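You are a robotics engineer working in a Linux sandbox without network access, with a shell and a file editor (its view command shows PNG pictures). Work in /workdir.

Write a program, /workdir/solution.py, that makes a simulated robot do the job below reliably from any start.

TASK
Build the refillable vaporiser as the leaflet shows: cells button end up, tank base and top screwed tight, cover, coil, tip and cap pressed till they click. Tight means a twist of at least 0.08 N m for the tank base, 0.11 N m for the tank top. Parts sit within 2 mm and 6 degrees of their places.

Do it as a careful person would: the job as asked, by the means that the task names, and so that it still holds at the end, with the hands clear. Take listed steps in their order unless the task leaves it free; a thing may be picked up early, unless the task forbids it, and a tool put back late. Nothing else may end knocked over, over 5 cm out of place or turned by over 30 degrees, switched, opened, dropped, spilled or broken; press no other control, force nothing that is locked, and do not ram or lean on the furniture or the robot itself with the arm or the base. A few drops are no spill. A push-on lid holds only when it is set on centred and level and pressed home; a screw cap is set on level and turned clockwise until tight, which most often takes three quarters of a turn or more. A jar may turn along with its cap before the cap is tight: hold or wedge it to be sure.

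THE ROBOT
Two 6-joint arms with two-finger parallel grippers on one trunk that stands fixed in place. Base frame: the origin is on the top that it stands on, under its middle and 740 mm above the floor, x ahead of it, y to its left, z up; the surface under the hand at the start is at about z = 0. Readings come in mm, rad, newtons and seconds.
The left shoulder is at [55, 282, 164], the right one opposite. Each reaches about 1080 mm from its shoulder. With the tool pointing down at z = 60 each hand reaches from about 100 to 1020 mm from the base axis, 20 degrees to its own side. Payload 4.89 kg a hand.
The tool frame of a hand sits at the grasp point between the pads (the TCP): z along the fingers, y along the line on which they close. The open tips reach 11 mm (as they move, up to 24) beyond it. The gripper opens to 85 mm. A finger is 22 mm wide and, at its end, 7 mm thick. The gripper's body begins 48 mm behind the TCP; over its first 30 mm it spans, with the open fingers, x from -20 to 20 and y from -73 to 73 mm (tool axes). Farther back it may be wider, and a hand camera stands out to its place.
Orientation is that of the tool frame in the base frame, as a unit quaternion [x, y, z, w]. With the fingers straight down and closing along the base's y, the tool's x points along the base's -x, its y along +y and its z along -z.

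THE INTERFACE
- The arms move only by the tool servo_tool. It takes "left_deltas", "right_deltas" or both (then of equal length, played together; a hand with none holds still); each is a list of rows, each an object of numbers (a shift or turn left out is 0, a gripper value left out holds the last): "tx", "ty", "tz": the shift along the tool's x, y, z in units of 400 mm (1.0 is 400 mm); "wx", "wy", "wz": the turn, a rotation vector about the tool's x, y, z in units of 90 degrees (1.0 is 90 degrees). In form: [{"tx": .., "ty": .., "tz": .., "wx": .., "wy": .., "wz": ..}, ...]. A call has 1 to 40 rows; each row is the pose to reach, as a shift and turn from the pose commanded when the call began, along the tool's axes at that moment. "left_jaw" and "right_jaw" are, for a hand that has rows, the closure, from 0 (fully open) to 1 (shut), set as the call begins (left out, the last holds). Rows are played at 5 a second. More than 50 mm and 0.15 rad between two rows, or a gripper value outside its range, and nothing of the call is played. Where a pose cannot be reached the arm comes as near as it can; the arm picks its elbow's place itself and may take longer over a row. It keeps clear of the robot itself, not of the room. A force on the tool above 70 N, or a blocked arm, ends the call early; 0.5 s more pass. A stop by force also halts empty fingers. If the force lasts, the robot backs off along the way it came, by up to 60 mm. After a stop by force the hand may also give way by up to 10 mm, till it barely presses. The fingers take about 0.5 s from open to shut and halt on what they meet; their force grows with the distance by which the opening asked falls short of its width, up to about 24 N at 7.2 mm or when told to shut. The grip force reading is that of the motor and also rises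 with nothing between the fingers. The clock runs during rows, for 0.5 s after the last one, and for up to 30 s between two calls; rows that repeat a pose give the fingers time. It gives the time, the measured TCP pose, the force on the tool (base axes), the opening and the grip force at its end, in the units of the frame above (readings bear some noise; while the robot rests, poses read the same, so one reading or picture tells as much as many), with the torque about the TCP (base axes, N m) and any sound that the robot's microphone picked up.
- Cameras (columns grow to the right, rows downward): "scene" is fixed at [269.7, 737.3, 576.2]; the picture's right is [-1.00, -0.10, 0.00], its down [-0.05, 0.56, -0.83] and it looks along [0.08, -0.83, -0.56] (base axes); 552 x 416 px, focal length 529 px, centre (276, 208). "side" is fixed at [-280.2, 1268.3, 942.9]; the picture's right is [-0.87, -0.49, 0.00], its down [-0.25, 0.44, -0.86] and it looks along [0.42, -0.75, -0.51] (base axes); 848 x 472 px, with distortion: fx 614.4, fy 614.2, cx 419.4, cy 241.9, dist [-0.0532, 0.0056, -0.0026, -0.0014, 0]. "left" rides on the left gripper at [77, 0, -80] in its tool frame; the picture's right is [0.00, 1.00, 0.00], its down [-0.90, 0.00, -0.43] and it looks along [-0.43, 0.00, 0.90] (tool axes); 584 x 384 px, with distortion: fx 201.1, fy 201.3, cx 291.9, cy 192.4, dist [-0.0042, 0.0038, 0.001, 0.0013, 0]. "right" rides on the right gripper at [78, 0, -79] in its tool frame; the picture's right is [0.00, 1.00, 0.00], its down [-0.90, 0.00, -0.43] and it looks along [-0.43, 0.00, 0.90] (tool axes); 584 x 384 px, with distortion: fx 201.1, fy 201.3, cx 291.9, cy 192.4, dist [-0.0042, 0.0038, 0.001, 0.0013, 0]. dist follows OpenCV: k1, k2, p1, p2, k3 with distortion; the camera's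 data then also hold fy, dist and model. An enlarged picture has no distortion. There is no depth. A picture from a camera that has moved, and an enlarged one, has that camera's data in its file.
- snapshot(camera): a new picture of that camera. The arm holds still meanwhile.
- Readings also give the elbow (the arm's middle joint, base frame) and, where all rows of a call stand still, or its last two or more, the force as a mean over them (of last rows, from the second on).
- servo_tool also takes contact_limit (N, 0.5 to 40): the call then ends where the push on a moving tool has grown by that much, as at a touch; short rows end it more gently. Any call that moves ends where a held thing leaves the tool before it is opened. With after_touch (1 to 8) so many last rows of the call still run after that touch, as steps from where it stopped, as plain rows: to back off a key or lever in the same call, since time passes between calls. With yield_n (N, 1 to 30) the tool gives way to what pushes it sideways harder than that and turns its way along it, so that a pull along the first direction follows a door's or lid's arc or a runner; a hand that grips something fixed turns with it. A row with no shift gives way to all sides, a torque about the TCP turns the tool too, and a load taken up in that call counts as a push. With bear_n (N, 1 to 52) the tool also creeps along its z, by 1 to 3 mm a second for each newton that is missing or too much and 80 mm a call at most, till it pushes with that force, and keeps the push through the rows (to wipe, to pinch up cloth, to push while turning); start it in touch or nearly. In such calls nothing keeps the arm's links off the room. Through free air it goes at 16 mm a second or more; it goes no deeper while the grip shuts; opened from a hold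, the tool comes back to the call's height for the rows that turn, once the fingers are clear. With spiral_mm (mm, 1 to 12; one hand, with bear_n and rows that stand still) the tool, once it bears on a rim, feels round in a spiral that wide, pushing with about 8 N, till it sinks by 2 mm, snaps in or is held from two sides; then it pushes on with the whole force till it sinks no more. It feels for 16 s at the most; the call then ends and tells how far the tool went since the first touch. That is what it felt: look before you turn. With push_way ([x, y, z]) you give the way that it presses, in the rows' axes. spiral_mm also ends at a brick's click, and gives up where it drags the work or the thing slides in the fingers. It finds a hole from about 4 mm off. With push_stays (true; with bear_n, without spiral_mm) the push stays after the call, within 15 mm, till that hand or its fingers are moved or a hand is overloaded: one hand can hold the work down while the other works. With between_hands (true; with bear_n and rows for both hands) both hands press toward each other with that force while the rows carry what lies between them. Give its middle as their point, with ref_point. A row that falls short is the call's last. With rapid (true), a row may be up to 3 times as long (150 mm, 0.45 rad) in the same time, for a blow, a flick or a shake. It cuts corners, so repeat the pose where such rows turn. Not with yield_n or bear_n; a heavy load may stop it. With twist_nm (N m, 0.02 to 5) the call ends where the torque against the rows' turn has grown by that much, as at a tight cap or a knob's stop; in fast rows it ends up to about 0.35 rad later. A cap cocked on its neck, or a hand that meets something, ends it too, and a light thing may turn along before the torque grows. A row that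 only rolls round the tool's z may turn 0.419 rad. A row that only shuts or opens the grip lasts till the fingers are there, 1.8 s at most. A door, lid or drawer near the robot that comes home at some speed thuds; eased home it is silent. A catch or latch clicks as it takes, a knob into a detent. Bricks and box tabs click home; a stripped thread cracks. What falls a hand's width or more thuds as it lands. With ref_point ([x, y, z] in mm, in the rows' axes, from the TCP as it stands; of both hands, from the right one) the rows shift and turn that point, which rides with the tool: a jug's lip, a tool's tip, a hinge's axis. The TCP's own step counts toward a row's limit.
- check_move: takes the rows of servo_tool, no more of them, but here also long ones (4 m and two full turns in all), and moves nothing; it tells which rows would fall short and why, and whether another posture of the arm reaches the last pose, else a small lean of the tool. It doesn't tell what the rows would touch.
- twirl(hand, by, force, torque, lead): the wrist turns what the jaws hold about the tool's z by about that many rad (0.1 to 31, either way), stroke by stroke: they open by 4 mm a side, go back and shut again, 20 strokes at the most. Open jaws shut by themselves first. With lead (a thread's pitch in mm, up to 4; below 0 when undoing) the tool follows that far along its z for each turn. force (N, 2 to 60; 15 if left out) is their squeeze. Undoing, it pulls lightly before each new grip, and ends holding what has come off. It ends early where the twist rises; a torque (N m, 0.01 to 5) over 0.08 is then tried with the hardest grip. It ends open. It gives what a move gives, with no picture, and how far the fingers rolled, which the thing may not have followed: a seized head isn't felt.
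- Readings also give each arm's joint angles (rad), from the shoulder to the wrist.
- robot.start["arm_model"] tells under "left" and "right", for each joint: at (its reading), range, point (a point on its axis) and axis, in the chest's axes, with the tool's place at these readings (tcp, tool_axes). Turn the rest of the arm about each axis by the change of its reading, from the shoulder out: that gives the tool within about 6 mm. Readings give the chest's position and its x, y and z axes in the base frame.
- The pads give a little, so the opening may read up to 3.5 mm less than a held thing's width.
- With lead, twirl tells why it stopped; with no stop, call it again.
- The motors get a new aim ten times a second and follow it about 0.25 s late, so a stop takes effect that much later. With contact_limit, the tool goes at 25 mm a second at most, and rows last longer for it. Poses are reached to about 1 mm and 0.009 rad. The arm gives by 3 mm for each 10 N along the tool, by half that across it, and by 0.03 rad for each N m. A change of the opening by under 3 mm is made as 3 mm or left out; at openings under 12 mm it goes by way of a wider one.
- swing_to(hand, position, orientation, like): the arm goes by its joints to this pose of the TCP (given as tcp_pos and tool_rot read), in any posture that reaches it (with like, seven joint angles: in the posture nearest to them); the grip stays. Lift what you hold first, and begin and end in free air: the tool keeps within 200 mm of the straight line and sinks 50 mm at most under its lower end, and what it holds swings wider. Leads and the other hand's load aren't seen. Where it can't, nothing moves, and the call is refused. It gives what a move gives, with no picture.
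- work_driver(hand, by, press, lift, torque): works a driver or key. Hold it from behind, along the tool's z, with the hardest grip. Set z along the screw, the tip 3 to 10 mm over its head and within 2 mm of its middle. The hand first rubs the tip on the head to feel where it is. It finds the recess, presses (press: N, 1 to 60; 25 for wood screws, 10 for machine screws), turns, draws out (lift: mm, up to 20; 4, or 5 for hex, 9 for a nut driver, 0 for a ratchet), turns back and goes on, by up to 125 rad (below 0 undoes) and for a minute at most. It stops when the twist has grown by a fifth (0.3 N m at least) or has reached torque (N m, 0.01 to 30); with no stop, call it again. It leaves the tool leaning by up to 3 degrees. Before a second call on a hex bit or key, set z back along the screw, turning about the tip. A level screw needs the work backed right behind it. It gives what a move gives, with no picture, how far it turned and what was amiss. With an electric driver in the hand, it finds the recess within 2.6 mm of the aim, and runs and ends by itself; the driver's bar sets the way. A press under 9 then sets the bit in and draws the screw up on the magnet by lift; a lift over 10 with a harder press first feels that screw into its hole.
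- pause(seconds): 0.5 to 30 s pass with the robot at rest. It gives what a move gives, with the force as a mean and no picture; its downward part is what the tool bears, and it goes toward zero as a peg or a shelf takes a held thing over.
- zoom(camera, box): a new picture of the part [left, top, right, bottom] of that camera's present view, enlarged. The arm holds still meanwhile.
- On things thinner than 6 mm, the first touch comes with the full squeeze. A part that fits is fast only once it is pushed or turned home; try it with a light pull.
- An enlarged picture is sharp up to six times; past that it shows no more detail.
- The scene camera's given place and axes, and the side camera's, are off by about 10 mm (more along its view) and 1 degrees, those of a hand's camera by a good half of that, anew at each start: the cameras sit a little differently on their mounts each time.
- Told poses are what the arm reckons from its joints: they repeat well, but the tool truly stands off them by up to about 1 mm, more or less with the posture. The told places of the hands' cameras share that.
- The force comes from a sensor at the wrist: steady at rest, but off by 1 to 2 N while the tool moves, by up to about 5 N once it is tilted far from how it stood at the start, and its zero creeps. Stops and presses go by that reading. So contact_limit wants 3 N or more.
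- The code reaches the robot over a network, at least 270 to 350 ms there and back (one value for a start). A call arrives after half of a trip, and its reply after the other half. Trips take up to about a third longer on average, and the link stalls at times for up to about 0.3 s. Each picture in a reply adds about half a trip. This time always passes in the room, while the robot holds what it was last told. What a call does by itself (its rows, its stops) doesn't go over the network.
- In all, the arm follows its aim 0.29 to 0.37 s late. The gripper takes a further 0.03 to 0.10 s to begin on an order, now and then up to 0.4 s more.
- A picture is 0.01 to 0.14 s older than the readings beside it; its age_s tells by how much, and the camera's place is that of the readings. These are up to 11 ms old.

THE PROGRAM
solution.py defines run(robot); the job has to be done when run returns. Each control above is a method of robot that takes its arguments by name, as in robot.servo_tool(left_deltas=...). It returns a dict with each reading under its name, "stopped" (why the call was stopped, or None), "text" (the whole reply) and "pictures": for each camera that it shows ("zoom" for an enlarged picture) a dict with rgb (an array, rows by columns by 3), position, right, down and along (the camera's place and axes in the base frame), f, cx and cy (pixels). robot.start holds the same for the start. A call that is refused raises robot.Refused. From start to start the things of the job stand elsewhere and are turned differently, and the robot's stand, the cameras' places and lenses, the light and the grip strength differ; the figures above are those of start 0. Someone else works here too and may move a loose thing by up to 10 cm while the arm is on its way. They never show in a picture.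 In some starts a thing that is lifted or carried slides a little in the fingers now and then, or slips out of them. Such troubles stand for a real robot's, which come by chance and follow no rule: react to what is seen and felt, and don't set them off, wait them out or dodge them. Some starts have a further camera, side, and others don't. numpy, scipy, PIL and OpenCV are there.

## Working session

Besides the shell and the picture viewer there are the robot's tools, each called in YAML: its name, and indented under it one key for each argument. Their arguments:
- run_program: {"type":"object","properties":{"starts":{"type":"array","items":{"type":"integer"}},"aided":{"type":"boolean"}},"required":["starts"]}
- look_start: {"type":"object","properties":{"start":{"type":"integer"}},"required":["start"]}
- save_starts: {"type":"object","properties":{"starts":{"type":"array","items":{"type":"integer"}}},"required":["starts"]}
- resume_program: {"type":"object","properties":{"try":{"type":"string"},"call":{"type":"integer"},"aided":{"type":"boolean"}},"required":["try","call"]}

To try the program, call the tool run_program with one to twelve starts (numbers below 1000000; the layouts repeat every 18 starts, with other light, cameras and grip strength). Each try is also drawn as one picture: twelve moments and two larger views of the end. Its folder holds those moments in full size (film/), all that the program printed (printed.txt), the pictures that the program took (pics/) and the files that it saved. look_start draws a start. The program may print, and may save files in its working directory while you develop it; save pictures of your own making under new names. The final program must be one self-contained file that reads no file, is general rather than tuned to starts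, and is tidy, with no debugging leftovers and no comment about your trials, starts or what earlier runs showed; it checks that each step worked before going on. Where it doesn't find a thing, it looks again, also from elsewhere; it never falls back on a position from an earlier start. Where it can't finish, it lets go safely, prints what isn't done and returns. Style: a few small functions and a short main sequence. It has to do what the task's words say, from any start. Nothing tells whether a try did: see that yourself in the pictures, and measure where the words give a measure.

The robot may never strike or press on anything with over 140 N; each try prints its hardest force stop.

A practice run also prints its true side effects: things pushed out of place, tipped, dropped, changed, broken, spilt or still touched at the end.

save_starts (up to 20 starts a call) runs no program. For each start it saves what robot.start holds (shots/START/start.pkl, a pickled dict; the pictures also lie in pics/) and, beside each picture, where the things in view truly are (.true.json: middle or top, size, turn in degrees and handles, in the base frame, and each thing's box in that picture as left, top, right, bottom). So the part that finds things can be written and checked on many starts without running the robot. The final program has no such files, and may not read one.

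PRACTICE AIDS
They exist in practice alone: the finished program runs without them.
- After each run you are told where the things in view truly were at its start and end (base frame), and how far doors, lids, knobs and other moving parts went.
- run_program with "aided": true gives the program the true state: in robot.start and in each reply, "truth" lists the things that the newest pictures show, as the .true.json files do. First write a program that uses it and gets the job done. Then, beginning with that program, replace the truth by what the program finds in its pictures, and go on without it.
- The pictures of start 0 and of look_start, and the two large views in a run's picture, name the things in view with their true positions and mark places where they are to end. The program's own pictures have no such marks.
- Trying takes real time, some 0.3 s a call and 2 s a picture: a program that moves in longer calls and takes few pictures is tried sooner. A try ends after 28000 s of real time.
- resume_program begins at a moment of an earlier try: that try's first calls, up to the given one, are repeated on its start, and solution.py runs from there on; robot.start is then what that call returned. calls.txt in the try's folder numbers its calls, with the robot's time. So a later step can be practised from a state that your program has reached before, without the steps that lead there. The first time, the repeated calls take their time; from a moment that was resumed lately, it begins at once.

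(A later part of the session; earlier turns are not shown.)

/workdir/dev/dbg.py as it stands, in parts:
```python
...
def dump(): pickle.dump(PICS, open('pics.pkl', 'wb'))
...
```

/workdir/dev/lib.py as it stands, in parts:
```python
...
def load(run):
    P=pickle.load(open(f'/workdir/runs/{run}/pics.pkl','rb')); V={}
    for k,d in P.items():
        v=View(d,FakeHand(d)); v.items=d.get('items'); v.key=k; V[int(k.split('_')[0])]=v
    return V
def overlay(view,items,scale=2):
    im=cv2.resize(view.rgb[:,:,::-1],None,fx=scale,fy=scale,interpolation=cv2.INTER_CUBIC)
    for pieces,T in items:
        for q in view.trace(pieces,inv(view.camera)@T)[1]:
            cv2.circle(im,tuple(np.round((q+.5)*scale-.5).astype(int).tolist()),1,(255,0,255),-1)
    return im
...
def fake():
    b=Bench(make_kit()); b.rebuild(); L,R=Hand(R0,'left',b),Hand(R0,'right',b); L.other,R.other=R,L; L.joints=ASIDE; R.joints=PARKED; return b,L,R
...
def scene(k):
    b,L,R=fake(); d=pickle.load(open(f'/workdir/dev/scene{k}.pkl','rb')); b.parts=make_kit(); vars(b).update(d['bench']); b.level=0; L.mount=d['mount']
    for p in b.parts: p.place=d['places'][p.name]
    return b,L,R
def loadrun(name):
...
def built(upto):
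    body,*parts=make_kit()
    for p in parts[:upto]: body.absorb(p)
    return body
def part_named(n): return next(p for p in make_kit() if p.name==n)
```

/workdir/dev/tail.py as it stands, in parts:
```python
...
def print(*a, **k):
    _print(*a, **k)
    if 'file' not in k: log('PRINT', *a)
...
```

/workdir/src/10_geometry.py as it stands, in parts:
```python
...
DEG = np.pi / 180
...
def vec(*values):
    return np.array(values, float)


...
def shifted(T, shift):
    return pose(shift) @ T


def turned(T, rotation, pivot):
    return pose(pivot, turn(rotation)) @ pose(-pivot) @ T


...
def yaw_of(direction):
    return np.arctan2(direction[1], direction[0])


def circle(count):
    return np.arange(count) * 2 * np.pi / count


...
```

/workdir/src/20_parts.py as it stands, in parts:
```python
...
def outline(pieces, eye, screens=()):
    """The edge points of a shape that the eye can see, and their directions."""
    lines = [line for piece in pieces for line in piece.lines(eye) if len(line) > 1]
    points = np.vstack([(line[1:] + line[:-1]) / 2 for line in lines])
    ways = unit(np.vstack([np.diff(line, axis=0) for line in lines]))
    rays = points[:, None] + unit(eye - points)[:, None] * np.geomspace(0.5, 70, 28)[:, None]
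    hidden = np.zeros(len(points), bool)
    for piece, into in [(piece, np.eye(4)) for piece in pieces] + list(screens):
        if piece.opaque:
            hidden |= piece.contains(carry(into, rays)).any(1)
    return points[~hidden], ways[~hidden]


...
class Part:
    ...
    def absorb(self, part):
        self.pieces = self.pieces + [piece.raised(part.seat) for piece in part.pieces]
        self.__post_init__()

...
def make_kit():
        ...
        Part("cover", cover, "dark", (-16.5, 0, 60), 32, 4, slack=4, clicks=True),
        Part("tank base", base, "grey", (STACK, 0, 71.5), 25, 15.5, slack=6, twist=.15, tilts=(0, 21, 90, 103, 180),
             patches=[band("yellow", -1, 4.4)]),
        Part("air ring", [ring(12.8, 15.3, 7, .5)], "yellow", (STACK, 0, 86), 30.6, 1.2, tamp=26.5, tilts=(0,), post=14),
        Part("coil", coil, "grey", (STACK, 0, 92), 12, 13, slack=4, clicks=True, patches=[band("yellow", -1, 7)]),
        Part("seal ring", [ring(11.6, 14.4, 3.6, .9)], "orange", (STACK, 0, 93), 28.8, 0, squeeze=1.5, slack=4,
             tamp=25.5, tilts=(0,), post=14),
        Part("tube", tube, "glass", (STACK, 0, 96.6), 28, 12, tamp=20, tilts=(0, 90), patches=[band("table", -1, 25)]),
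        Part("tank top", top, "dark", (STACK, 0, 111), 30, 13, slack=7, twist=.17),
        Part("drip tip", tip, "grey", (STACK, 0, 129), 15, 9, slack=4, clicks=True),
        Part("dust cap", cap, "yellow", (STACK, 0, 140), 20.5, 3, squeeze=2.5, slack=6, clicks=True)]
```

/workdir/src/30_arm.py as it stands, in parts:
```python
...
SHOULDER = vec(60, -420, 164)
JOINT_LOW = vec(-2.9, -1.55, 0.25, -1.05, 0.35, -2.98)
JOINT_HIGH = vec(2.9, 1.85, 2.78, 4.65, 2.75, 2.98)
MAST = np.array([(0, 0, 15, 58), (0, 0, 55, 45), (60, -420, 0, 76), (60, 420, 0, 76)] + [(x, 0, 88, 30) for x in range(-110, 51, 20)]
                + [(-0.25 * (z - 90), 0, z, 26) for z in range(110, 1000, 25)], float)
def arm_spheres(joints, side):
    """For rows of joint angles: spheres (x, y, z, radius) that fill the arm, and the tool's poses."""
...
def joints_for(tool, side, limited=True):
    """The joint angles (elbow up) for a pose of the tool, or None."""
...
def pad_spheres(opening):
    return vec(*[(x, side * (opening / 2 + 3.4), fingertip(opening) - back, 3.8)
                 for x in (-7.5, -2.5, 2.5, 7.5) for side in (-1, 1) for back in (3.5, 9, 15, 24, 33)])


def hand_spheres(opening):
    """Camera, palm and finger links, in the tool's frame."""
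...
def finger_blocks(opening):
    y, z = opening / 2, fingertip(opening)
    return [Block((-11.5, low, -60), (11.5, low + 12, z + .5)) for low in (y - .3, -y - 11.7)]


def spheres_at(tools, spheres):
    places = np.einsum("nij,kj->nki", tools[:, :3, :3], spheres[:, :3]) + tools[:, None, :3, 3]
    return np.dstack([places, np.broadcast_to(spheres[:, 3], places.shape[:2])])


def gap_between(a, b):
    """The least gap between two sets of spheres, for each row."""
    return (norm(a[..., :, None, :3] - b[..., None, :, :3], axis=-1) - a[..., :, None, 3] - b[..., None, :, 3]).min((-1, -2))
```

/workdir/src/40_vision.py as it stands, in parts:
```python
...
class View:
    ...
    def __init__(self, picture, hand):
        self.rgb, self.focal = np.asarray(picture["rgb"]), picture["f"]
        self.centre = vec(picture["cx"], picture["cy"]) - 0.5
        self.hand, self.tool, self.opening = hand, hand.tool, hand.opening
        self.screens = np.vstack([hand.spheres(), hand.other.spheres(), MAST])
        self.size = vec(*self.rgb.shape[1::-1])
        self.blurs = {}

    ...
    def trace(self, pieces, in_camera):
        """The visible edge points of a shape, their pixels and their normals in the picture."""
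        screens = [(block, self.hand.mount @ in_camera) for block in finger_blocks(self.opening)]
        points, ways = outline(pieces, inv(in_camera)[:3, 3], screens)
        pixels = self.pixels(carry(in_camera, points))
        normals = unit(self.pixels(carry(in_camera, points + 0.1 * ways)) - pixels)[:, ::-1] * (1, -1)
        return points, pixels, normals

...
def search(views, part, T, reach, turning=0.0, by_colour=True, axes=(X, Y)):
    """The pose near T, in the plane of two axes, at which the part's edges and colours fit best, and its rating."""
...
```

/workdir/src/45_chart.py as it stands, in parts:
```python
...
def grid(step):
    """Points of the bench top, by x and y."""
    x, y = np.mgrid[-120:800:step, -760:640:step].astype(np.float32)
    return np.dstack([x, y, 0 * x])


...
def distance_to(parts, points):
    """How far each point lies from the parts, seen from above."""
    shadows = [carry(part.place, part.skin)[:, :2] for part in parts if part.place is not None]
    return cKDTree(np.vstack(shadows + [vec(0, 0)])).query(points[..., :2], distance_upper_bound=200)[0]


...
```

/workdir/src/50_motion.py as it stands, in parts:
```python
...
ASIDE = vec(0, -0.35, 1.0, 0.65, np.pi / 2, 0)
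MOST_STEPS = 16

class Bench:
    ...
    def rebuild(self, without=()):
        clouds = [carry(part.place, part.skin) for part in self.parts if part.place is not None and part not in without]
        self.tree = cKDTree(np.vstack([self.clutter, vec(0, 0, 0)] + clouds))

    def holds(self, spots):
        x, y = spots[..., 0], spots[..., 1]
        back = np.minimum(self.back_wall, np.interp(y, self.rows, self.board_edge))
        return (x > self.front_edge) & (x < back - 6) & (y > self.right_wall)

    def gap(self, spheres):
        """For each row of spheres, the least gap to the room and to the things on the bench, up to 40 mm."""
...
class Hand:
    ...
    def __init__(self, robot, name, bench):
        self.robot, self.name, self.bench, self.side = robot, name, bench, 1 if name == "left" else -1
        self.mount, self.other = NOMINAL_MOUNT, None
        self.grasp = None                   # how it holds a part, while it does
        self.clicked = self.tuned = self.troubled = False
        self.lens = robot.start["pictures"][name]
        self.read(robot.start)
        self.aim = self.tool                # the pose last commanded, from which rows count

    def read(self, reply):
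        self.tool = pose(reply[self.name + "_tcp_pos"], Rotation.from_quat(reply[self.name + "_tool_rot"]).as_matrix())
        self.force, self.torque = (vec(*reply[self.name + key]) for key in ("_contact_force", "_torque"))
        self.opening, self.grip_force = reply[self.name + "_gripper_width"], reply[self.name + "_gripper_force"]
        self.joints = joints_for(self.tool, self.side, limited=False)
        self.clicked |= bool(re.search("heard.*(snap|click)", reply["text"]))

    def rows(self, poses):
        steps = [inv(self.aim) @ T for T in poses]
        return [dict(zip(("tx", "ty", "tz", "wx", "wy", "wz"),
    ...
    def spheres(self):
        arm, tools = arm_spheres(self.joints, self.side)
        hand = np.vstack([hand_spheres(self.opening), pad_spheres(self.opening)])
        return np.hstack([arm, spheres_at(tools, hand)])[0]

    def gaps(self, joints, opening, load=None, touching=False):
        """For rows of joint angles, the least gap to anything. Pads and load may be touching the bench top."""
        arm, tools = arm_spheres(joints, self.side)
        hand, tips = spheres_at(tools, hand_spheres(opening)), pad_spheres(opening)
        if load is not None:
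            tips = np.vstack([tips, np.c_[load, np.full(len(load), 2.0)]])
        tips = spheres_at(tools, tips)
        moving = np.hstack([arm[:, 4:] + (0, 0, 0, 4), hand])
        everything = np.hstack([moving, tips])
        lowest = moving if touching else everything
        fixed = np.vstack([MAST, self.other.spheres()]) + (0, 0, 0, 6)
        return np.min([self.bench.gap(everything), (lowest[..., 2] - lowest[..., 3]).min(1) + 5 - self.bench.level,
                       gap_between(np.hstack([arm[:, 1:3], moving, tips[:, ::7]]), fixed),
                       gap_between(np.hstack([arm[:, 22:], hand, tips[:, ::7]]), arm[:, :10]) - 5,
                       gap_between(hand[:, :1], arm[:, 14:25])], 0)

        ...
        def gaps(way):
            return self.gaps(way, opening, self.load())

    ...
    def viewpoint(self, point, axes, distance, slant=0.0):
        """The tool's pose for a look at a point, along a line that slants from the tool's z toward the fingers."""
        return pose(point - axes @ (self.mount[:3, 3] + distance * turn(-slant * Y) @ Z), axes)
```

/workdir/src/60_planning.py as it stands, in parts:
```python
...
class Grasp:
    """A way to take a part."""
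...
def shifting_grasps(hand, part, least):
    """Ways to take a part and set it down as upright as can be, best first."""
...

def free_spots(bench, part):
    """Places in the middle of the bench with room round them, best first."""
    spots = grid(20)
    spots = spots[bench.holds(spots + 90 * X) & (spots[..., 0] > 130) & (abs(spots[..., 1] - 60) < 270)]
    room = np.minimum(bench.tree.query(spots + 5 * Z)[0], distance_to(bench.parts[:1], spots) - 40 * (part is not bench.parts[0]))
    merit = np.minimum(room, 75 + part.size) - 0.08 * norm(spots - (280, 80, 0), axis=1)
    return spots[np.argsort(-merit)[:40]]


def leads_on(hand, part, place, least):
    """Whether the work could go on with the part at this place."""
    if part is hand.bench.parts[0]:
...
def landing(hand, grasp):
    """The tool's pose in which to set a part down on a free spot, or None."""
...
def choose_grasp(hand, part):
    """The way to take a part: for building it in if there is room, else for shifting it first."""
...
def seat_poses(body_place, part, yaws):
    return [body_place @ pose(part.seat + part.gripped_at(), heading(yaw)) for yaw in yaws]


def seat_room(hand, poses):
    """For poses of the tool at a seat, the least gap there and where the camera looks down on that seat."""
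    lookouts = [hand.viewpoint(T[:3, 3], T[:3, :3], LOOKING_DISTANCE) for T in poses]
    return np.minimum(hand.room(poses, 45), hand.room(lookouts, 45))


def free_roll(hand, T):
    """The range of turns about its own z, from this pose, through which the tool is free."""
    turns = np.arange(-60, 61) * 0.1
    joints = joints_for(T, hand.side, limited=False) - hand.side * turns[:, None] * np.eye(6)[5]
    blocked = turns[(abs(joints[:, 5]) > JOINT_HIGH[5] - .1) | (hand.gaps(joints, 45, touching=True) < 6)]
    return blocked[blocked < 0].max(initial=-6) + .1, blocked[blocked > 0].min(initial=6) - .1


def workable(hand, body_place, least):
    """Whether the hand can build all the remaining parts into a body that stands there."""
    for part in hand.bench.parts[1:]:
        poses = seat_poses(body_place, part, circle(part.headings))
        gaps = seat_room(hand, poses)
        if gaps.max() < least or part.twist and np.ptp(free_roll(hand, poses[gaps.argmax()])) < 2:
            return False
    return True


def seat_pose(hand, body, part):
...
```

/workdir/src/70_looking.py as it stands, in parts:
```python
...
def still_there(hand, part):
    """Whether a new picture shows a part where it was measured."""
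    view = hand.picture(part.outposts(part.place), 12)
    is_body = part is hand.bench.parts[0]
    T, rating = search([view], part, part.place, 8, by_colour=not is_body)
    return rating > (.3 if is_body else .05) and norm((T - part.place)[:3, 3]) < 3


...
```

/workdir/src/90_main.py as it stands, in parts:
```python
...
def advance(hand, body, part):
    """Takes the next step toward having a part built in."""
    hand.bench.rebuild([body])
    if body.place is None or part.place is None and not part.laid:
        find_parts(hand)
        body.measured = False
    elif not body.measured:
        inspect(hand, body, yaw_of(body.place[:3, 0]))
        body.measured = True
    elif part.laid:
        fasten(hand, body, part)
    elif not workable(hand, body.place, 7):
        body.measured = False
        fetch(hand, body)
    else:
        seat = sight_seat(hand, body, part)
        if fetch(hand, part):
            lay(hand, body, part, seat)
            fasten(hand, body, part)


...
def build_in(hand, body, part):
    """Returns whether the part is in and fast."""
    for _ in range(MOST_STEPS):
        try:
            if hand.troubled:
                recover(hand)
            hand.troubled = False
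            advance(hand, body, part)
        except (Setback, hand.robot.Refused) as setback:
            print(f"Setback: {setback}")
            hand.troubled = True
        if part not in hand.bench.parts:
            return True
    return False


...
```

```bash
cd /workdir; cat > dev/s2.py <<'E'
exec(open('/workdir/dev/lib.py').read())
import collections
out,oj=pickle.load(open('/workdir/runs/024_start2/probe.pkl','rb'))
b,L,R=fake(); R.joints=oj; b.level=-500; b.board_edge[:]=5000; b.back_wall=5000; b.right_wall=-5000
print(collections.Counter(re.search(r'\(row \d+: ([^;]*)',t).group(1) if 'row ' in t and 'fall' in t else t[:40] for w,t in out))
def parts(j):
    arm,tools=arm_spheres(j,1); hand=spheres_at(tools,hand_spheres(45))[0]; pads=spheres_at(tools,pad_spheres(45))[0]; a=arm[0]
    mov={'upper':a[4:11],'fore':a[14:22],'w1':a[22:26],'w2':a[26:28],'w3':a[28:],'cam':hand[:2],'palm':hand[2:],'pad':pads}
    fix={'shoulder':a[:3],'col':a[3:4],'upper':a[4:11],'fore':a[14:22],'mastfoot':MAST[:2],'base':MAST[2:4],'bar':MAST[4:13],'pole':MAST[13:]}
    skip={('upper','shoulder'),('upper','col'),('upper','upper'),('upper','fore'),('fore','fore'),('fore','upper'),('w1','fore'),('w2','fore'),('w3','fore')}
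    return {(m,f):gap_between(mov[m],fix[f]) for m in mov for f in fix if (m,f) not in skip}
ok=collections.defaultdict(list); bad=[]
for w,t in out:
    m=re.search(r'\(row (\d+): ([^;]*)',t); k=int(m.group(1))-1 if m else 40
    for j in w[max(0,k-6):k]:
        for key,g in parts(j).items(): ok[key].append(g)
    if m: bad.append((w[k],w[k-1],m.group(2)))
low={k:min(v) for k,v in ok.items()}
print({k:round(v) for k,v in low.items() if v<70})
rows=collections.defaultdict(list)
for j,jp,why in bad:
    p=parts(j); key=min(p,key=lambda k:p[k]-low[k])
    rows[why[:30],key].append((round(p[key]),round(j[2],2),round(L.gaps(j[None],45)[0])))
for k,v in rows.items(): print(k,len(v),'gap',np.percentile([x[0] for x in v],[0,50,90,100]),'elbow',np.percentile([x[1] for x in v],[0,50,100]),'mine',np.percentile([x[2] for x in v],[0,50,90,100]))
pickle.dump(bad,open('/tmp/bad.pkl','wb'))
E
python dev/s2.py
```

```text
Counter({'every row is in reach': 224, "the arm would meet the robot's body": 184, 'joint 6 at its end (1 is at the shoulder)': 7, 'the arm would meet the other arm': 3, 'joint 1 at its end (1 is at the shoulder)': 2})
{('upper', 'pole'): 39, ('fore', 'shoulder'): 44, ('fore', 'pole'): 19, ('w1', 'shoulder'): 33, ('w1', 'col'): 49, ('w1', 'upper'): 32, ('w1', 'mastfoot'): 23, ('w1', 'bar'): 10, ('w1', 'pole'): -11, ('w2', 'shoulder'): 17, ('w2', 'upper'): 13, ('w2', 'mastfoot'): 21, ('w2', 'bar'): 12, ('w2', 'pole'): -14, ('w3', 'shoulder'): 30, ('w3', 'upper'): 65, ('w3', 'mastfoot'): 9, ('w3', 'bar'): -26, ('w3', 'pole'): -12, ('cam', 'shoulder'): -23, ('cam', 'col'): 37, ('cam', 'upper'): 9, ('cam', 'fore'): 2, ('cam', 'mastfoot'): -26, ('cam', 'bar'): -50, ('cam', 'pole'): -22, ('palm', 'shoulder'): 4, ('palm', 'col'): 18, ('palm', 'upper'): 31, ('palm', 'fore'):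 34, ('palm', 'mastfoot'): -13, ('palm', 'base'): 46, ('palm', 'bar'): -40, ('palm', 'pole'): -15, ('pad', 'shoulder'): -1, ('pad', 'col'): 16, ('pad', 'upper'): 33, ('pad', 'mastfoot'): -5, ('pad', 'base'): 39, ('pad', 'bar'): -23, ('pad', 'pole'): 6}
("the arm would meet the robot's", ('upper', 'base')) 46 gap [101.  110.  117.5 120. ] elbow [2.28 2.49 2.68] mine [-18.  13.  21.  30.]
("the arm would meet the robot's", ('cam', 'upper')) 11 gap [ 4. 13. 21. 28.] elbow [2.47 2.57 2.59] mine [-19. -15.  12.  16.]
("the arm would meet the robot's", ('palm', 'shoulder')) 18 gap [ 5.  14.  18.9 21. ] elbow [2.37 2.61 2.74] mine [ 0.  8. 13. 16.]
("the arm would meet the robot's", ('palm', 'upper')) 1 gap [31. 31. 31. 31.] elbow [2.32 2.32 2.32] mine [13. 13. 13. 13.]
("the arm would meet the robot's", ('w2', 'shoulder')) 3 gap [11. 13. 17. 18.] elbow [2.79 2.79 2.8 ] mine [3.  8.  8.8 9. ]
("the arm would meet the robot's", ('w2', 'pole')) 9 gap [-19.  -14.  -11.4  -9. ] elbow [1.82 1.94 2.24] mine [-29.  -24.  -21.4 -19. ]
("the arm would meet the robot's", ('cam', 'shoulder')) 3 gap [-18.  -16.   -7.2  -5. ] elbow [2.64 2.64 2.65] mine [-23.  -21.  -12.2 -10. ]
("the arm would meet the robot's", ('w1', 'pole')) 8 gap [-19.  -17.  -12.4 -11. ] elbow [1.97 2.08 2.24] mine [-31.  -28.5 -23.8 -21. ]
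("the arm would meet the robot's", ('fore', 'shoulder')) 14 gap [44. 47. 48. 53.] elbow [2.76 2.78 2.79] mine [-3.  13.5 16.4 18. ]
("the arm would meet the robot's", ('cam', 'mastfoot')) 1 gap [-32. -32. -32. -32.] elbow [2.39 2.39 2.39] mine [-50. -50. -50. -50.]
("the arm would meet the robot's", ('palm', 'pole')) 10 gap [-19.  -13.5  -8.1   0. ] elbow [1.79 2.   2.38] mine [-30.  -20.  -17.3 -11. ]
("the arm would meet the robot's", ('w3', 'pole')) 7 gap [-32.  -14.  -11.8 -10. ] elbow [2.07 2.22 2.37] mine [-42.  -24.  -21.8 -20. ]
('the arm would meet the other a', ('w3', 'base')) 2 gap [107.  114.  119.6 121. ] elbow [0.92 1.04 1.17] mine [-17.  -11.5  -7.1  -6. ]
("the arm would meet the robot's", ('w1', 'shoulder')) 3 gap [30.  30.  30.8 31. ] elbow [2.8 2.8 2.8] mine [ 9.   9.  10.6 11. ]
("the arm would meet the robot's", ('pad', 'mastfoot')) 8 gap [-8.  -5.5 -0.4  1. ] elbow [1.49 2.04 2.39] mine [-28.  -18.  -10.4  -9. ]
("the arm would meet the robot's", ('palm', 'bar')) 2 gap [-41.  -39.  -37.4 -37. ] elbow [2.55 2.56 2.57] mine [-47.  -45.  -43.4 -43. ]
("the arm would meet the robot's", ('w3', 'col')) 3 gap [119. 121. 129. 131.] elbow [2.68 2.78 2.78] mine [-14.    1.   13.8  17. ]
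("the arm would meet the robot's", ('cam', 'pole')) 3 gap [-29. -24. -24. -24.] elbow [2.1  2.23 2.31] mine [-35. -30. -30. -30.]
("the arm would meet the robot's", ('pad', 'col')) 1 gap [26. 26. 26. 26.] elbow [2.42 2.42 2.42] mine [12. 12. 12. 12.]
("the arm would meet the robot's", ('pad', 'shoulder')) 12 gap [-4.  11.5 16.9 18. ] elbow [2.32 2.38 2.45] mine [-3.   8.5 18.  21. ]
("the arm would meet the robot's", ('upper', 'pole')) 3 gap [27. 32. 44. 47.] elbow [2.44 2.5  2.53] mine [-8.  -5.  -0.2  1. ]
("the arm would meet the robot's", ('w2', 'upper')) 5 gap [12.  14.  15.6 16. ] elbow [2.78 2.79 2.79] mine [ 7.   9.  10.6 11. ]
("the arm would meet the robot's", ('palm', 'col')) 1 gap [15. 15. 15. 15.] elbow [2.7 2.7 2.7] mine [-3. -3. -3. -3.]
('joint 6 at its end (1 is at th', ('upper', 'base')) 7 gap [111.  123.  123.8 125. ] elbow [2.09 2.47 2.6 ] mine [20. 30. 30. 30.]
("the arm would meet the robot's", ('palm', 'base')) 1 gap [50. 50. 50. 50.] elbow [2.57 2.57 2.57] mine [-10. -10. -10. -10.]
('joint 1 at its end (1 is at th', ('palm', 'base')) 1 gap [43. 43. 43. 43.] elbow [2.62 2.62 2.62] mine [-4. -4. -4. -4.]
("the arm would meet the robot's", ('pad', 'pole')) 1 gap [2. 2. 2. 2.] elbow [2.34 2.34 2.34] mine [-21. -21. -21. -21.]
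('joint 1 at its end (1 is at th', ('upper', 'base')) 1 gap [115. 115. 115. 115.] elbow [2.45 2.45 2.45] mine [21. 21. 21. 21.]
("the arm would meet the robot's", ('pad', 'base')) 1 gap [48. 48. 48. 48.] elbow [2.43 2.43 2.43] mine [26. 26. 26. 26.]
("the arm would meet the robot's", ('fore', 'mastfoot')) 1 gap [124. 124. 124. 124.] elbow [2.3 2.3 2.3] mine [-32. -32. -32. -32.]
("the arm would meet the robot's", ('cam', 'base')) 1 gap [78. 78. 78. 78.] elbow [2.75 2.75 2.75] mine [-32. -32. -32. -32.]
("the arm would meet the robot's", ('palm', 'mastfoot')) 2 gap [-13.   -9.   -5.8  -5. ] elbow [1.92 2.22 2.53] mine [-39.  -34.5 -30.9 -30. ]
('the arm would meet the other a', ('upper', 'pole')) 1 gap [52. 52. 52. 52.] elbow [0.99 0.99 0.99] mine [-1. -1. -1. -1.]
("the arm would meet the robot's", ('w3', 'mastfoot')) 1 gap [5. 5. 5. 5.] elbow [2.12 2.12 2.12] mine [-39. -39. -39. -39.]
("the arm would meet the robot's", ('pad', 'upper')) 1 gap [52. 52. 52. 52.] elbow [2.31 2.31 2.31] mine [19. 19. 19. 19.]
("the arm would meet the robot's", ('upper', 'bar')) 1 gap [145. 145. 145. 145.] elbow [2.53 2.53 2.53] mine [5. 5. 5. 5.]
("the arm would meet the robot's", ('pad', 'bar')) 1 gap [-25. -25. -25. -25.] elbow [2.38 2.38 2.38] mine [-37. -37. -37. -37.]
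("the arm would meet the robot's", ('w3', 'upper')) 1 gap [58. 58. 58. 58.] elbow [2.8 2.8 2.8] mine [11. 11. 11. 11.]
```

```bash
cd /workdir; cat > dev/s3.py <<'E'
exec(open('/workdir/dev/s2.py').read().split("rows=collections")[0].replace("print(","(lambda *a:0)("))
n=0
for j,jp,why in bad:
    g=L.gaps(j[None],45)[0]
    if 'body' in why and g>6 and j[2]<2.77:
        p=parts(j); ks=sorted((k for k in p if low[k]<66),key=lambda k:p[k]-low[k])[:3]
        T=arm_spheres(j,1)[1][0]; n+=1
        if n%2: print(j,'mine',round(g),T[:3,3].round(),[(k[0]+'-'+k[1],round(p[k])) for k in ks])
print(n)
E
python dev/s3.py
```

```text
[-0.36 -0.99  2.56  1.57  1.57 -1.42] mine 9 [235. 343. 155.] [('palm-shoulder', 14), ('palm-upper', 56), ('pad-shoulder', 40)]
[-0.99 -0.21  2.52  1.28  1.08  0.13] mine 11 [306. 344. 121.] [('palm-shoulder', 16), ('palm-upper', 59), ('w3-upper', 103)]
[-0.2  -0.71  2.44  1.21  1.25 -0.22] mine 10 [183. 231. 174.] [('palm-shoulder', 17), ('pad-shoulder', 15), ('cam-upper', 32)]
[ 0.93 -0.74  2.6   1.62  1.76  2.1 ] mine 12 [ 67. 262. 112.] [('palm-shoulder', 17), ('palm-upper', 61), ('w3-upper', 110)]
[-0.67 -0.65  2.28  1.25  1.68  1.62] mine 30 [234. 421. 218.] [('pad-upper', 81), ('palm-upper', 80), ('palm-shoulder', 54)]
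[-0.29 -0.81  2.61  1.64  1.85  1.9 ] mine 12 [208. 394. 121.] [('palm-shoulder', 17), ('palm-upper', 61), ('pad-col', 59)]
[ 0.75 -1.02  2.49  1.47  1.57 -1.8 ] mine 14 [ 62. 235. 183.] [('palm-shoulder', 19), ('palm-upper', 59), ('pad-shoulder', 31)]
[ 0.6  -0.63  2.51  1.55  1.64  2.77] mine 30 [110. 244. 129.] [('palm-shoulder', 53), ('pad-shoulder', 58), ('w3-upper', 131)]
[ 0.84 -0.82  2.39  1.29  1.67 -0.36] mine 22 [ 51. 264. 195.] [('pad-shoulder', 21), ('palm-shoulder', 27), ('pad-upper', 70)]
[-0.82 -0.82  2.4   1.31  1.71 -0.57] mine 8 [209. 435. 193.] [('upper-pole', 57), ('palm-shoulder', 25), ('pad-shoulder', 23)]
[-0.16 -0.58  2.46  1.32  1.38  0.12] mine 13 [188. 258. 147.] [('palm-shoulder', 21), ('pad-shoulder', 18), ('cam-upper', 40)]
[-0.71 -0.85  2.41  1.28  1.6  -0.45] mine 7 [219. 391. 189.] [('pad-shoulder', 10), ('upper-pole', 52), ('palm-shoulder', 17)]
[ 0.48 -1.1   2.35  1.25  1.57 -2.12] mine 14 [ 81. 258. 239.] [('pad-shoulder', 19), ('palm-shoulder', 26), ('pad-upper', 60)]
[ 0.11 -0.84  2.49  1.46  1.65  1.46] mine 14 [171. 291. 159.] [('palm-shoulder', 19), ('palm-upper', 57), ('pad-shoulder', 30)]
[-0.19 -0.61  2.35  1.17  1.79 -0.37] mine 16 [175. 360. 195.] [('pad-shoulder', 13), ('palm-shoulder', 23), ('pad-upper', 56)]
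[ 2.08 -0.44  2.39  1.21  2.09 -0.48] mine 18 [ -8. 327. 180.] [('pad-shoulder', 17), ('palm-shoulder', 25), ('cam-fore', 41)]
[ 1.17 -0.06  2.32  1.15  1.59 -0.07] mine 21 [-20. 273. 143.] [('pad-shoulder', 18), ('pad-upper', 56), ('palm-shoulder', 32)]
[-0.54 -1.06  2.52  1.42  1.35  0.66] mine 7 [251. 316. 177.] [('palm-shoulder', 12), ('pad-shoulder', 24), ('palm-upper', 59)]
[ 0.27 -1.03  2.52  1.49  1.57  1.  ] mine 16 [145. 257. 172.] [('palm-shoulder', 21), ('pad-shoulder', 31), ('palm-upper', 65)]
[-0.17 -0.8   2.37  1.25  1.4  -1.87] mine 13 [194. 266. 201.] [('palm-shoulder', 18), ('pad-shoulder', 16), ('palm-upper', 52)]
[ 0.08 -1.04  2.5   1.46  1.57 -1.2 ] mine 10 [171. 276. 179.] [('palm-shoulder', 15), ('palm-upper', 57), ('pad-shoulder', 26)]
[-0.31 -0.78  2.48  1.32  1.46 -0.17] mine 12 [197. 295. 154.] [('cam-upper', 21), ('palm-shoulder', 24), ('pad-shoulder', 18)]
[ 0.87 -0.86  2.49  1.4   1.68 -0.5 ] mine 16 [ 51. 264. 162.] [('palm-shoulder', 21), ('pad-shoulder', 23), ('palm-upper', 69)]
[ 0.73 -0.21  2.31  1.13  1.7  -0.19] mine 19 [ 74. 271. 164.] [('pad-upper', 52), ('pad-shoulder', 18), ('palm-shoulder', 28)]
[ 0.47 -1.07  2.42  1.35  1.57  1.19] mine 14 [ 98. 251. 213.] [('palm-shoulder', 20), ('pad-shoulder', 19), ('palm-upper', 60)]
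[ 0.75 -1.    2.58  1.59  1.57  1.  ] mine 18 [ 69. 230. 146.] [('palm-shoulder', 23), ('palm-upper', 66), ('pad-shoulder', 41)]
[-0.62 -0.97  2.54  1.42  1.39  0.38] mine 9 [250. 336. 156.] [('palm-shoulder', 14), ('upper-pole', 54), ('pad-shoulder', 22)]
[-0.07 -0.52  2.42  1.25  1.48 -0.16] mine 10 [167. 271. 155.] [('pad-shoulder', 15), ('palm-shoulder', 25), ('cam-upper', 40)]
[ 0.51 -0.75  2.45  1.35  1.59 -0.36] mine 19 [ 92. 254. 163.] [('palm-shoulder', 24), ('pad-shoulder', 20), ('cam-upper', 44)]
[ 0.08 -0.65  2.39  1.23  1.54 -0.15] mine 16 [148. 270. 177.] [('pad-shoulder', 16), ('palm-shoulder', 27), ('pad-upper', 64)]
[ 0.26 -0.85  2.52  1.48  1.47 -1.91] mine 7 [139. 235. 150.] [('palm-shoulder', 12), ('palm-upper', 53), ('pad-shoulder', 29)]
[-0.02 -0.63  2.32  1.1   1.5  -0.21] mine 7 [153. 272. 204.] [('pad-shoulder', 12), ('pad-upper', 48), ('palm-shoulder', 26)]
[ 0.33 -0.42  2.39  1.25  1.55 -0.27] mine 18 [114. 255. 153.] [('pad-shoulder', 16), ('palm-shoulder', 26), ('pad-upper', 64)]
[-0.3  -0.8   2.37  1.24  1.68 -0.48] mine 15 [190. 348. 198.] [('pad-shoulder', 14), ('palm-shoulder', 20), ('pad-upper', 60)]
68
```

```bash
cd /workdir; python - <<'E'
import re
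def sub(f,a,b,c=1):
    s=open(f).read(); assert s.count(a)>=1,(f,a); open(f,'w').write(s.replace(a,b) if c==0 else s.replace(a,b,c))
sub('src/40_vision.py','''        self.hand, self.tool, self.opening = hand, hand.tool, hand.opening
''','''        self.hand, self.tool, self.opening, self.grasp = hand, hand.tool, hand.opening, hand.grasp
''')
sub('src/40_vision.py','''        screens = [(block, self.hand.mount @ in_camera) for block in finger_blocks(self.opening)]
''','''        in_tool = self.hand.mount @ in_camera
        screens = [(block, in_tool) for block in finger_blocks(self.opening)]
        if self.grasp is not None and self.grasp.part.pieces is not pieces:
            screens += [(piece, inv(self.grasp.hold) @ in_tool) for piece in self.grasp.part.pieces]
''')
sub('src/20_parts.py','np.geomspace(0.5, 70, 28)','np.geomspace(0.5, 120, 34)')
sub('src/20_parts.py','30, 13, slack=7, twist=.17),','30, 13, slack=7, twist=.17, tilts=(0, 63, 90, 180)),')
sub('src/30_arm.py','2.78, 4.65','2.74, 4.65')
sub('src/50_motion.py','''arm[:, :10]) - 5,''','''arm[:, :10]) - self.wariness,''')
sub('src/50_motion.py','''        self.lens = robot''','''        self.wariness = WARINESS
        self.lens = robot''')
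sub('src/50_motion.py','''reply["text"]))

    def rows''','''reply["text"]))
        self.wariness += 10 * ("robot's body" in reply["text"])

    def rows''')
sub('src/50_motion.py','MOST_STEPS = 16','WARINESS = 24   # how far the hand stays from its own arm, unless the arm refuses that too\nMOST_STEPS = 16')
sub('src/90_main.py','''    for _ in range(MOST_STEPS):''','''    hand.wariness = WARINESS
    for _ in range(MOST_STEPS):''')
E
cat > dev/t4.py <<'E'
exec(open('/workdir/dev/lib.py').read())
ims=[]
for run,ns in (('023_start0',(133,159)),('023_start11',(134,)),('023_start9',(82,))):
    b,L,V,F=loadrun(run)
    for n in ns:
        fits=[m for m in F if m['fit']=='sight_hold' and m['views'][0]<=n+1]; f=fits[-1]; part=part_named(f['part'])
        seat=[m for m in F if m['fit']=='sight_seat' and m['views'][0]<n][-1]
        body=built(2 if part.name=='cover' else 0); part.place=np.eye(4); g=Grasp(part,np.eye(4),30); g.hold=inv(V[f['views'][0]].tool)@f['result']
        v=V[n]; r0=search([v],body,seat['result'],8,by_colour=False)[1]; v.grasp=g
        r1=search([v],body,seat['result'],8,by_colour=False)[1]
        fl=[search([v],body,shifted(turned(seat['result'],.3*Z,seat['result'][:3,3]),vec(np.cos(a),np.sin(a),0)*d),8,by_colour=False)[1] for a in circle(5) for d in (20,50)]
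        print(run,n,part.name,round(r0,2),round(r1,2),np.round(fl,2)); ims.append(overlay(v,[(body.pieces,seat['result'])],1))
cv2.imwrite('/tmp/a.png',np.vstack([np.hstack(ims[:2]),np.hstack(ims[2:4])]))
E
python dev/t4.py; cat dev/p2.py
```

```text
023_start0 133 cover 0.27 0.61 [0.16 0.11 0.27 0.17 0.42 0.19 0.24 0.09 0.14 0.12]
023_start0 159 cover 0.26 0.59 [0.18 0.12 0.23 0.19 0.4  0.2  0.29 0.09 0.16 0.12]
023_start11 134 cover 0.23 0.58 [0.31 0.08 0.12 0.09 0.17 0.11 0.15 0.21 0.43 0.16]
023_start9 82 first cell 0.56 0.58 [0.28 0.12 0.18 0.1  0.21 0.09 0.15 0.14 0.19 0.14]
exec(open('/workdir/dev/lib.py').read())
import time
for k in map(int,sys.argv[1:]):
    b,L,R=scene(k); t0=time.time(); out=[]; body=b.parts[0]
    st=pickle.load(open(f'/workdir/shots/{k}/start.pkl','rb')); b0=Bench(make_kit()); b0.rebuild(); R0.start=st; l,r=Hand(R0,'left',b0),Hand(R0,'right',b0); l.other,r.other=r,l
    for h in (l,r): h.joints=joints_for(shifted(h.tool,max(360-h.tool[2,3],0)*Z),h.side,False)
    w=r.route(PARKED,85); out.append('park %s'%(None if w is None else len(w)))
    b.rebuild([body]); w=workable(L,body.place,7)
    for p in list(b.parts):
        if p is body and w: continue
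        try:
            for i in range(4):
                b.rebuild([p]); lookouts(L,carry(p.place,p.middle),0); g=choose_grasp(L,p)
                if g.for_building: break
                T=landing(L,g); p.place=T@g.hold; out.append('%s %.0f>%.0f'%(p.name.split()[-1],np.degrees(np.arcsin(-g.tool[2,0])),g.pitch/DEG))
                if p is body: break
            if p is not body:
                S=seat_pose(L,body,p)
                if p.twist: out.append('roll %.1f %.1f'%free_roll(L,S))
        except Setback as e: out.append('FAIL '+str(e))
        if p is not body: body.absorb(p); b.parts.remove(p)
    print(k,round(time.time()-t0),' | '.join(out),flush=True)
```

```bash
cd /workdir; sed -i 's/return rating > (.3 if is_body else .05)/return rating > (.35 if is_body else .05)/' src/70_looking.py; (python dev/p2.py 0 1 2 3 4 5 6 7 8 > /tmp/p_a.txt 2>&1 &) ; python dev/p2.py 9 10 11 12 13 14 15 16 17 > /tmp/p_b.txt 2>&1; sleep 20; cat /tmp/p_a.txt /tmp/p_b.txt
```

```text
0 10 park 66 | roll -1.4 4.2 | coil -55>35 | roll -1.4 4.2 | tip 35>-55
1 12 park 65 | roll -1.5 4.2 | coil 20>-70 | roll -1.5 4.2 | tip -0>0 | tip -55>35
2 14 park 101 | roll -1.6 4.0 | coil 35>-55 | top 35>35 | roll -1.6 4.0 | tip 20>-70
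3 12 park 65 | roll -1.5 4.1 | coil -55>35 | roll -1.5 4.1 | tip 20>-70 | cap 20>20
4 13 park 103 | cover -0>0 | roll -1.6 4.0 | coil 20>-70 | tube 20>20 | roll -1.6 4.0 | tip 20>-70
5 16 park 66 | body -20>-20 | roll -0.2 2.4 | coil 35>-55 | top 20>20 | roll -1.0 4.0 | tip 20>-70
6 31 park 102 | body -0>0 | roll -1.6 4.1 | coil 0>0 | coil -0>0 | coil -0>0 | coil -0>0 | roll -1.6 4.1 | tip 20>-70
7 16 park 80 | roll -1.5 4.2 | coil 20>20 | coil 35>-55 | roll -1.5 4.2 | tip 20>-70
8 14 park 66 | roll -1.6 4.1 | coil 0>0 | coil 20>-70 | tube -20>-20 | roll -1.6 4.1 | tip 20>-70
9 27 park 107 | cell 20>20 | cell -55>35 | cover 20>20 | roll -1.5 4.1 | coil 35>-55 | roll -1.5 4.1 | tip -0>0 | tip 35>-55
10 14 park 67 | roll -1.3 4.3 | coil -0>0 | coil -55>35 | roll -1.6 4.1 | tip 0>0 | tip -55>35
11 14 park 88 | base 35>-55 | base 35>-55 | roll -1.7 4.0 | coil -0>0 | coil -55>35 | roll -1.7 4.0 | tip 20>-70
12 11 park 76 | roll -1.6 4.1 | coil 20>-70 | roll -1.6 4.1 | tip 35>-55 | cap -20>-20
13 16 park 65 | roll -1.5 4.2 | coil -0>0 | coil 20>-70 | tube 20>20 | roll -1.5 4.2 | tip 0>0 | tip 20>-70
14 16 park 104 | body -0>0 | roll -1.5 4.1 | coil 35>-55 | tube -20>-20 | roll -1.5 4.1 | tip -0>0 | tip 35>-55
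15 11 park 68 | roll -1.6 4.0 | coil 35>-55 | roll -1.6 4.0 | tip 0>0 | tip 20>-70
16 19 park 77 | cover 20>20 | roll -1.6 4.1 | coil -40>-40 | coil 35>-55 | tube -20>-20 | roll -1.6 4.1 | tip 35>-55 | cap 20>20
17 11 park 65 | roll -1.5 4.1 | coil 35>-55 | roll -1.5 4.1 | tip -70>20
```

```bash
cd /workdir; cat > dev/p3.py <<'E'
exec(open('/workdir/dev/lib.py').read())
for k in (5,6,14):
    b,L,R=scene(k); body=b.parts[0]; b.rebuild([body]); print(k,'body',body.place[:3,3],np.degrees(yaw_of(body.place[:3,0])))
    for part in b.parts[1:]:
        poses=seat_poses(body.place,part,circle(part.headings)); g=seat_room(L,poses)
        print('  ',part.name,g.max().round(),hasattr(part,'x') or (np.round(free_roll(L,poses[g.argmax()]),1) if part.twist else ''),end=';')
    g=choose_grasp(L,body); T=landing(L,g); body.place=T@g.hold; print('\n ->',body.place[:3,3],np.degrees(yaw_of(body.place[:3,0])))
    if k==6:
        for p in list(b.parts[1:6]): body.absorb(p); b.parts.remove(p)
        p=b.parts[1]
        for i in range(2):
            b.rebuild([p]); print(p.name,p.place[:3,3],[(round(g.gain,1),round(g.pitch/DEG),landing(L,g) is not None) for g in shifting_grasps(L,p,4)[:6]])
            g=choose_grasp(L,p); T=landing(L,g); p.place=T@g.hold
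        print(free_spots(b,p)[:,:2].tolist())
E
python dev/p3.py
```

```text
5 body [162.86 195.46   0.  ] 149.19044245702509
   first cell 30.0 ;   second cell 7.0 ;   cover 19.0 ;   tank base 30.0 [-2.  0.];   air ring 30.0 ;   coil 30.0 ;   seal ring 30.0 ;   tube 30.0 ;   tank top 30.0 [-2.6  0. ];   drip tip 30.0 ;   dust cap 30.0 ;
 -> [460. 280.   0.] 135.0
6 body [ 375.14 -108.99    0.  ] 125.72415014487024
   first cell 4.0 ;   second cell -1.0 ;   cover 0.0 ;   tank base 30.0 [-4.5  1.1];   air ring 30.0 ;   coil 30.0 ;   seal ring 30.0 ;   tube 30.0 ;   tank top 30.0 [-5.6  0.1];   drip tip 30.0 ;   dust cap 30.0 ;
 -> [140.   0.   0.] 2.751686255544516e-15
coil [ 222.42 -137.56    6.  ] [(np.float64(1.6), -70, False), (0.0, 0, True), (0.0, 0, True), (0.0, -20, True), (0.0, -20, True), (0.0, 20, True)]
coil [154.83 172.47   6.  ] [(np.float64(1.6), -70, False), (0.0, 0, True), (0.0, 0, True), (np.float64(0.0), 0, True), (np.float64(0.0), 0, True), (0.0, -20, True)]
[[160.0, 160.0], [200.0, 200.0], [180.0, 200.0], [160.0, 180.0], [200.0, 220.0], [140.0, 160.0], [160.0, 200.0], [180.0, 220.0], [140.0, 180.0], [180.0, 180.0], [160.0, 220.0], [140.0, 200.0], [140.0, 220.0], [160.0, 240.0], [220.0, 220.0], [160.0, 140.0], [140.0, 240.0], [140.0, 140.0], [140.0, 260.0], [180.0, 240.0], [140.0, 280.0], [160.0, 260.0], [240.0, 220.0], [140.0, 300.0], [220.0, 200.0], [140.0, 320.0], [180.0, 160.0], [480.0, -160.0], [480.0, -180.0], [240.0, 200.0], [200.0, 180.0], [480.0, -200.0], [460.0, -200.0], [460.0, -180.0], [460.0, -160.0], [200.0, 240.0], [160.0, 280.0], [180.0, 140.0], [500.0, -200.0], [300.0, -60.0]]
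14 body [ 148.62 -269.32    0.  ] 38.964331479898725
   first cell -0.0 ;   second cell 16.0 ;   cover 9.0 ;   tank base 30.0 [-0.2  5.5];   air ring 30.0 ;   coil 30.0 ;   seal ring 30.0 ;   tube 30.0 ;   tank top 30.0 [-0.9  4.7];   drip tip 30.0 ;   dust cap 30.0 ;
 -> [420. 260.   0.] -157.50000000000003
```

```bash
cd /workdir; cat > dev/p4.py <<'E'
exec(open('/workdir/dev/lib.py').read())
def terms(s,T,opening):
    j=joints_for(T,1)
    if j is None: return 'unreach %s'%joints_for(T,1,False)
    arm, tools = arm_spheres(j, 1)
    hand, tips = spheres_at(tools, hand_spheres(opening)), spheres_at(tools,pad_spheres(opening))
    moving = np.hstack([arm[:, 4:] + (0, 0, 0, 4), hand]); ev=np.hstack([moving,tips])
    g=s.bench.gap(ev[0][:,None]); k=g.argmin()
    fixed = np.vstack([MAST, s.other.spheres()]) + (0, 0, 0, 6)
    return 'bench %.0f by %d %s fixed %.0f self %.0f'%(g.min(),k,ev[0][k].round(),gap_between(np.hstack([arm[:, 1:3], moving, tips[:, ::7]]), fixed)[0],gap_between(np.hstack([arm[:, 22:], hand, tips[:, ::7]]), arm[:, :10])[0]-24)
for k in (5,6,14):
    b,L,R=scene(k); body=b.parts[0]; b.rebuild([body]); print(k,'edge',b.board_edge.min(),[(p.name,p.place[:2,3].round()) for p in b.parts if norm((p.place-body.place)[:2,3])<110])
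    for part in b.parts[1:4]:
        for T in seat_poses(body.place,part,circle(2)):
            print('  ',part.name,terms(L,T,45),'|',terms(L,L.viewpoint(T[:3,3],T[:3,:3],215),45))
E
python dev/p4.py
```

```text
5 edge 413.0 [('body', array([163., 195.]))]
   first cell unreach [ 0.56 -0.47  2.62  2.15  1.57 -3.12] | unreach [ 0.55 -0.9   2.37  1.47  1.57 -3.13]
   first cell bench 40 by 0 [-34. 316. 211.  60.] fixed 30 self 30 | bench 40 by 0 [-33. 316. 213.  60.] fixed 30 self 153
   second cell unreach [ 0.57 -0.57  2.66  2.09  1.57 -3.11] | unreach [ 0.55 -0.98  2.38  1.4   1.57 -3.13]
   second cell bench 40 by 0 [-38. 319. 209.  60.] fixed 30 self 7 | bench 40 by 0 [-36. 318. 211.  60.] fixed 30 self 134
   cover unreach [ 0.57 -0.52  2.64  2.11  1.57 -3.11] | unreach [ 0.55 -0.94  2.37  1.43  1.57 -3.13]
   cover bench 40 by 0 [-36. 318. 210.  60.] fixed 30 self 19 | bench 40 by 0 [-34. 317. 212.  60.] fixed 30 self 145
6 edge 449.0 [('body', array([ 375., -109.]))]
   first cell unreach [0.82 0.49 1.65 2.14 1.57 3.01] | unreach [0.81 0.19 1.65 1.84 1.57 3.  ]
   first cell bench 4 by 59 [ 375. -153.   67.    4.] fixed 30 self 252 | bench 40 by 0 [-24. 307. 210.  60.] fixed 30 self 296
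   second cell unreach [0.82 0.44 1.73 2.17 1.57 3.01] | unreach [0.8  0.14 1.71 1.85 1.57 3.  ]
   second cell bench -1 by 59 [ 361. -134.   67.    4.] fixed 30 self 244 | bench 40 by 0 [-25. 309. 212.  60.] fixed 30 self 288
   cover unreach [0.82 0.46 1.69 2.15 1.57 3.01] | unreach [0.81 0.16 1.68 1.84 1.57 3.  ]
   cover bench 0 by 89 [ 359. -131.   69.    4.] fixed 30 self 248 | bench 40 by 0 [-24. 308. 211.  60.] fixed 30 self 292
14 edge 301.0 [('body', array([ 149., -269.]))]
   first cell bench 40 by 0 [-64. 351. 207.  60.] fixed -23 self 275 | bench 40 by 0 [-59. 346. 212.  60.] fixed 30 self 278
   first cell bench 40 by 0 [-64. 351. 207.  60.] fixed 30 self 275 | bench 40 by 0 [-70. 364. 207.  60.] fixed -0 self 308
   second cell bench 40 by 0 [-62. 349. 208.  60.] fixed -6 self 270 | bench 40 by 0 [-57. 343. 213.  60.] fixed 30 self 275
   second cell bench 40 by 0 [-62. 349. 208.  60.] fixed 30 self 270 | bench 40 by 0 [-69. 362. 208.  60.] fixed 16 self 303
   cover bench 40 by 0 [-63. 350. 208.  60.] fixed -15 self 273 | bench 40 by 0 [-58. 345. 213.  60.] fixed 30 self 277
   cover bench 40 by 0 [-63. 350. 208.  60.] fixed 30 self 273 | bench 40 by 0 [-69. 363. 207.  60.] fixed 9 self 306
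```

```bash
cd /workdir; cat > dev/ed.py <<'E'
def sub(f,a,b):
    f='/workdir/src/'+f; s=open(f).read(); assert s.count(a)==1,(f,s.count(a),a); open(f,'w').write(s.replace(a,b))
def func(f,name,new):
    import re
    f='/workdir/src/'+f; s=open(f).read()
    m=re.search(r'^def '+name+r'\(.*?(?=\n\n\n|\Z)',s,re.S|re.M); assert m,name
    open(f,'w').write(s[:m.start()]+new.strip('\n')+s[m.end():]+('' if s[m.end():] else '\n'))
E
python - <<'E'
exec(open('/workdir/dev/ed.py').read())
func('60_planning.py','free_spots','''
def free_spots(bench, part):
    """Places in the middle of the bench with room round them, best first."""
    spots, body = grid(20), bench.parts[0]
    room = np.minimum(bench.tree.query(spots + 5 * Z)[0], distance_to([body], spots) - 40 * (part is not body))
    handy = (bench.holds(spots + 90 * X) & (spots[..., 0] > 130) & (abs(spots[..., 1] - 20) < 290)
             & (norm(spots, axis=2) > 190) & (norm(spots - SHOULDER * (1, -1, 0), axis=2) > 320))
    merit = np.minimum(room, 75 + part.size) - 0.08 * norm(spots - (300, 60, 0), axis=2) - 999 * ~handy
    merit += 15 * (merit == ndimage.maximum_filter(merit, 3))
    return spots.reshape(-1, 3)[np.argsort(-merit, None)[:40]]
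''')
func('60_planning.py','workable','''
def workable(hand, body_place, least):
    """Whether the hand can build all the remaining parts into a body that stands there."""
    for part in hand.bench.parts[1:]:
        poses = seat_poses(body_place, part, circle(part.headings))
        free = [T for T, gap in zip(poses, seat_room(hand, poses)) if gap >= least]
        if not any(not part.twist or np.ptp(free_roll(hand, T)) > 2 for T in free):
            return False
    return True
''')
sub('90_main.py','workable(hand, body.place, 7)','workable(hand, body.place, 0 if body.height > 77 else 4)')
E
sed -i 's/workable(L,body.place,7)/workable(L,body.place,4)/; s/out.append(.%s %.0f>%.0f.%(p.name.split()\[-1\],/out.append("%s %s %.0f>%.0f"%(p.name.split()[-1],p.place[:2,3].round().astype(int).tolist(),/' dev/p2.py
(python dev/p2.py 0 1 2 3 4 5 6 7 8 > /tmp/p_a.txt 2>&1 &) ; python dev/p2.py 9 10 11 12 13 14 15 16 17 > /tmp/p_b.txt 2>&1; sleep 20; cat /tmp/p_a.txt /tmp/p_b.txt | sed 's/| roll -1.[0-9] 4.[0-9]//g; s/park [0-9]* //'
```

```text
0 11  | coil [220, -120] -55>35  | tip [200, 80] 35>-55
1 11  | coil [220, 120] 20>-70  | tip [240, 71] -0>0 | tip [240, 60] -55>35
2 13  | coil [220, -60] 35>-55 | top [220, -60] 35>35  | tip [220, -60] 20>-70
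3 11  | coil [260, 100] -55>35  | tip [260, 100] 20>-70 | cap [260, 100] 20>20
4 12 | cover [180, 80] -0>0  | coil [200, 100] 20>-70 | tube [200, 120] 20>20  | tip [200, 100] 20>-70
5 10 | roll -0.2 1.8 | coil [400, 180] 35>-55 | top [220, -20] 20>20 | roll 0.0 2.6 | tip [240, -20] 20>-70
6 14 | body [480, -220] -0>0  | coil [200, 20] 20>-70  | tip [240, 20] 20>-70
7 15  | coil [180, -100] 20>-70  | tip [220, -120] 20>-70
8 14  | coil [300, 26] 0>0 | coil [140, -260] 20>-70 | tube [300, 40] -20>-20  | tip [140, -200] 20>-70
9 23 | cell [443, 303] 20>20 | cell [420, 260] -55>35 | cover [200, 40] 20>20  | coil [200, 40] 35>-55  | tip [290, 56] -0>0 | tip [240, 80] 20>-70
10 13  | coil [320, 74] -0>0 | coil [320, 60] -55>35  | tip [300, 71] 0>0 | tip [240, 80] 20>-70
11 13 | base [340, -35] 35>-55 | base [340, -20] -55>35  | coil [340, -7] -0>0 | coil [340, -20] -55>35  | tip [320, -20] 20>-70
12 14  | coil [400, 260] -55>35  | tip [180, 120] 35>-55 | cap [180, 120] -20>-20
13 15  | coil [392, 285] -0>0 | coil [140, -260] 20>-70 | tube [400, 280] 20>20  | tip [292, 12] 0>0 | tip [240, 20] 20>-70
14 16 | body [420, 260] -0>0  | coil [180, 80] 35>-55 | tube [180, 80] -20>-20  | tip [249, 40] -0>0 | tip [260, 40] 35>-55
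15 12  | coil [440, 200] 35>-55  | tip [430, 196] 0>0 | tip [140, -180] 20>-70
16 18 | cover [420, 260] 20>20  | coil [140, -154] -40>-40 | coil [140, -140] 35>-55 | tube [400, 260] -20>-20  | tip [380, 240] 35>-55 | cap [380, 240] 20>20
17 12  | coil [440, 240] 35>-55  | tip [180, -80] -70>20
```

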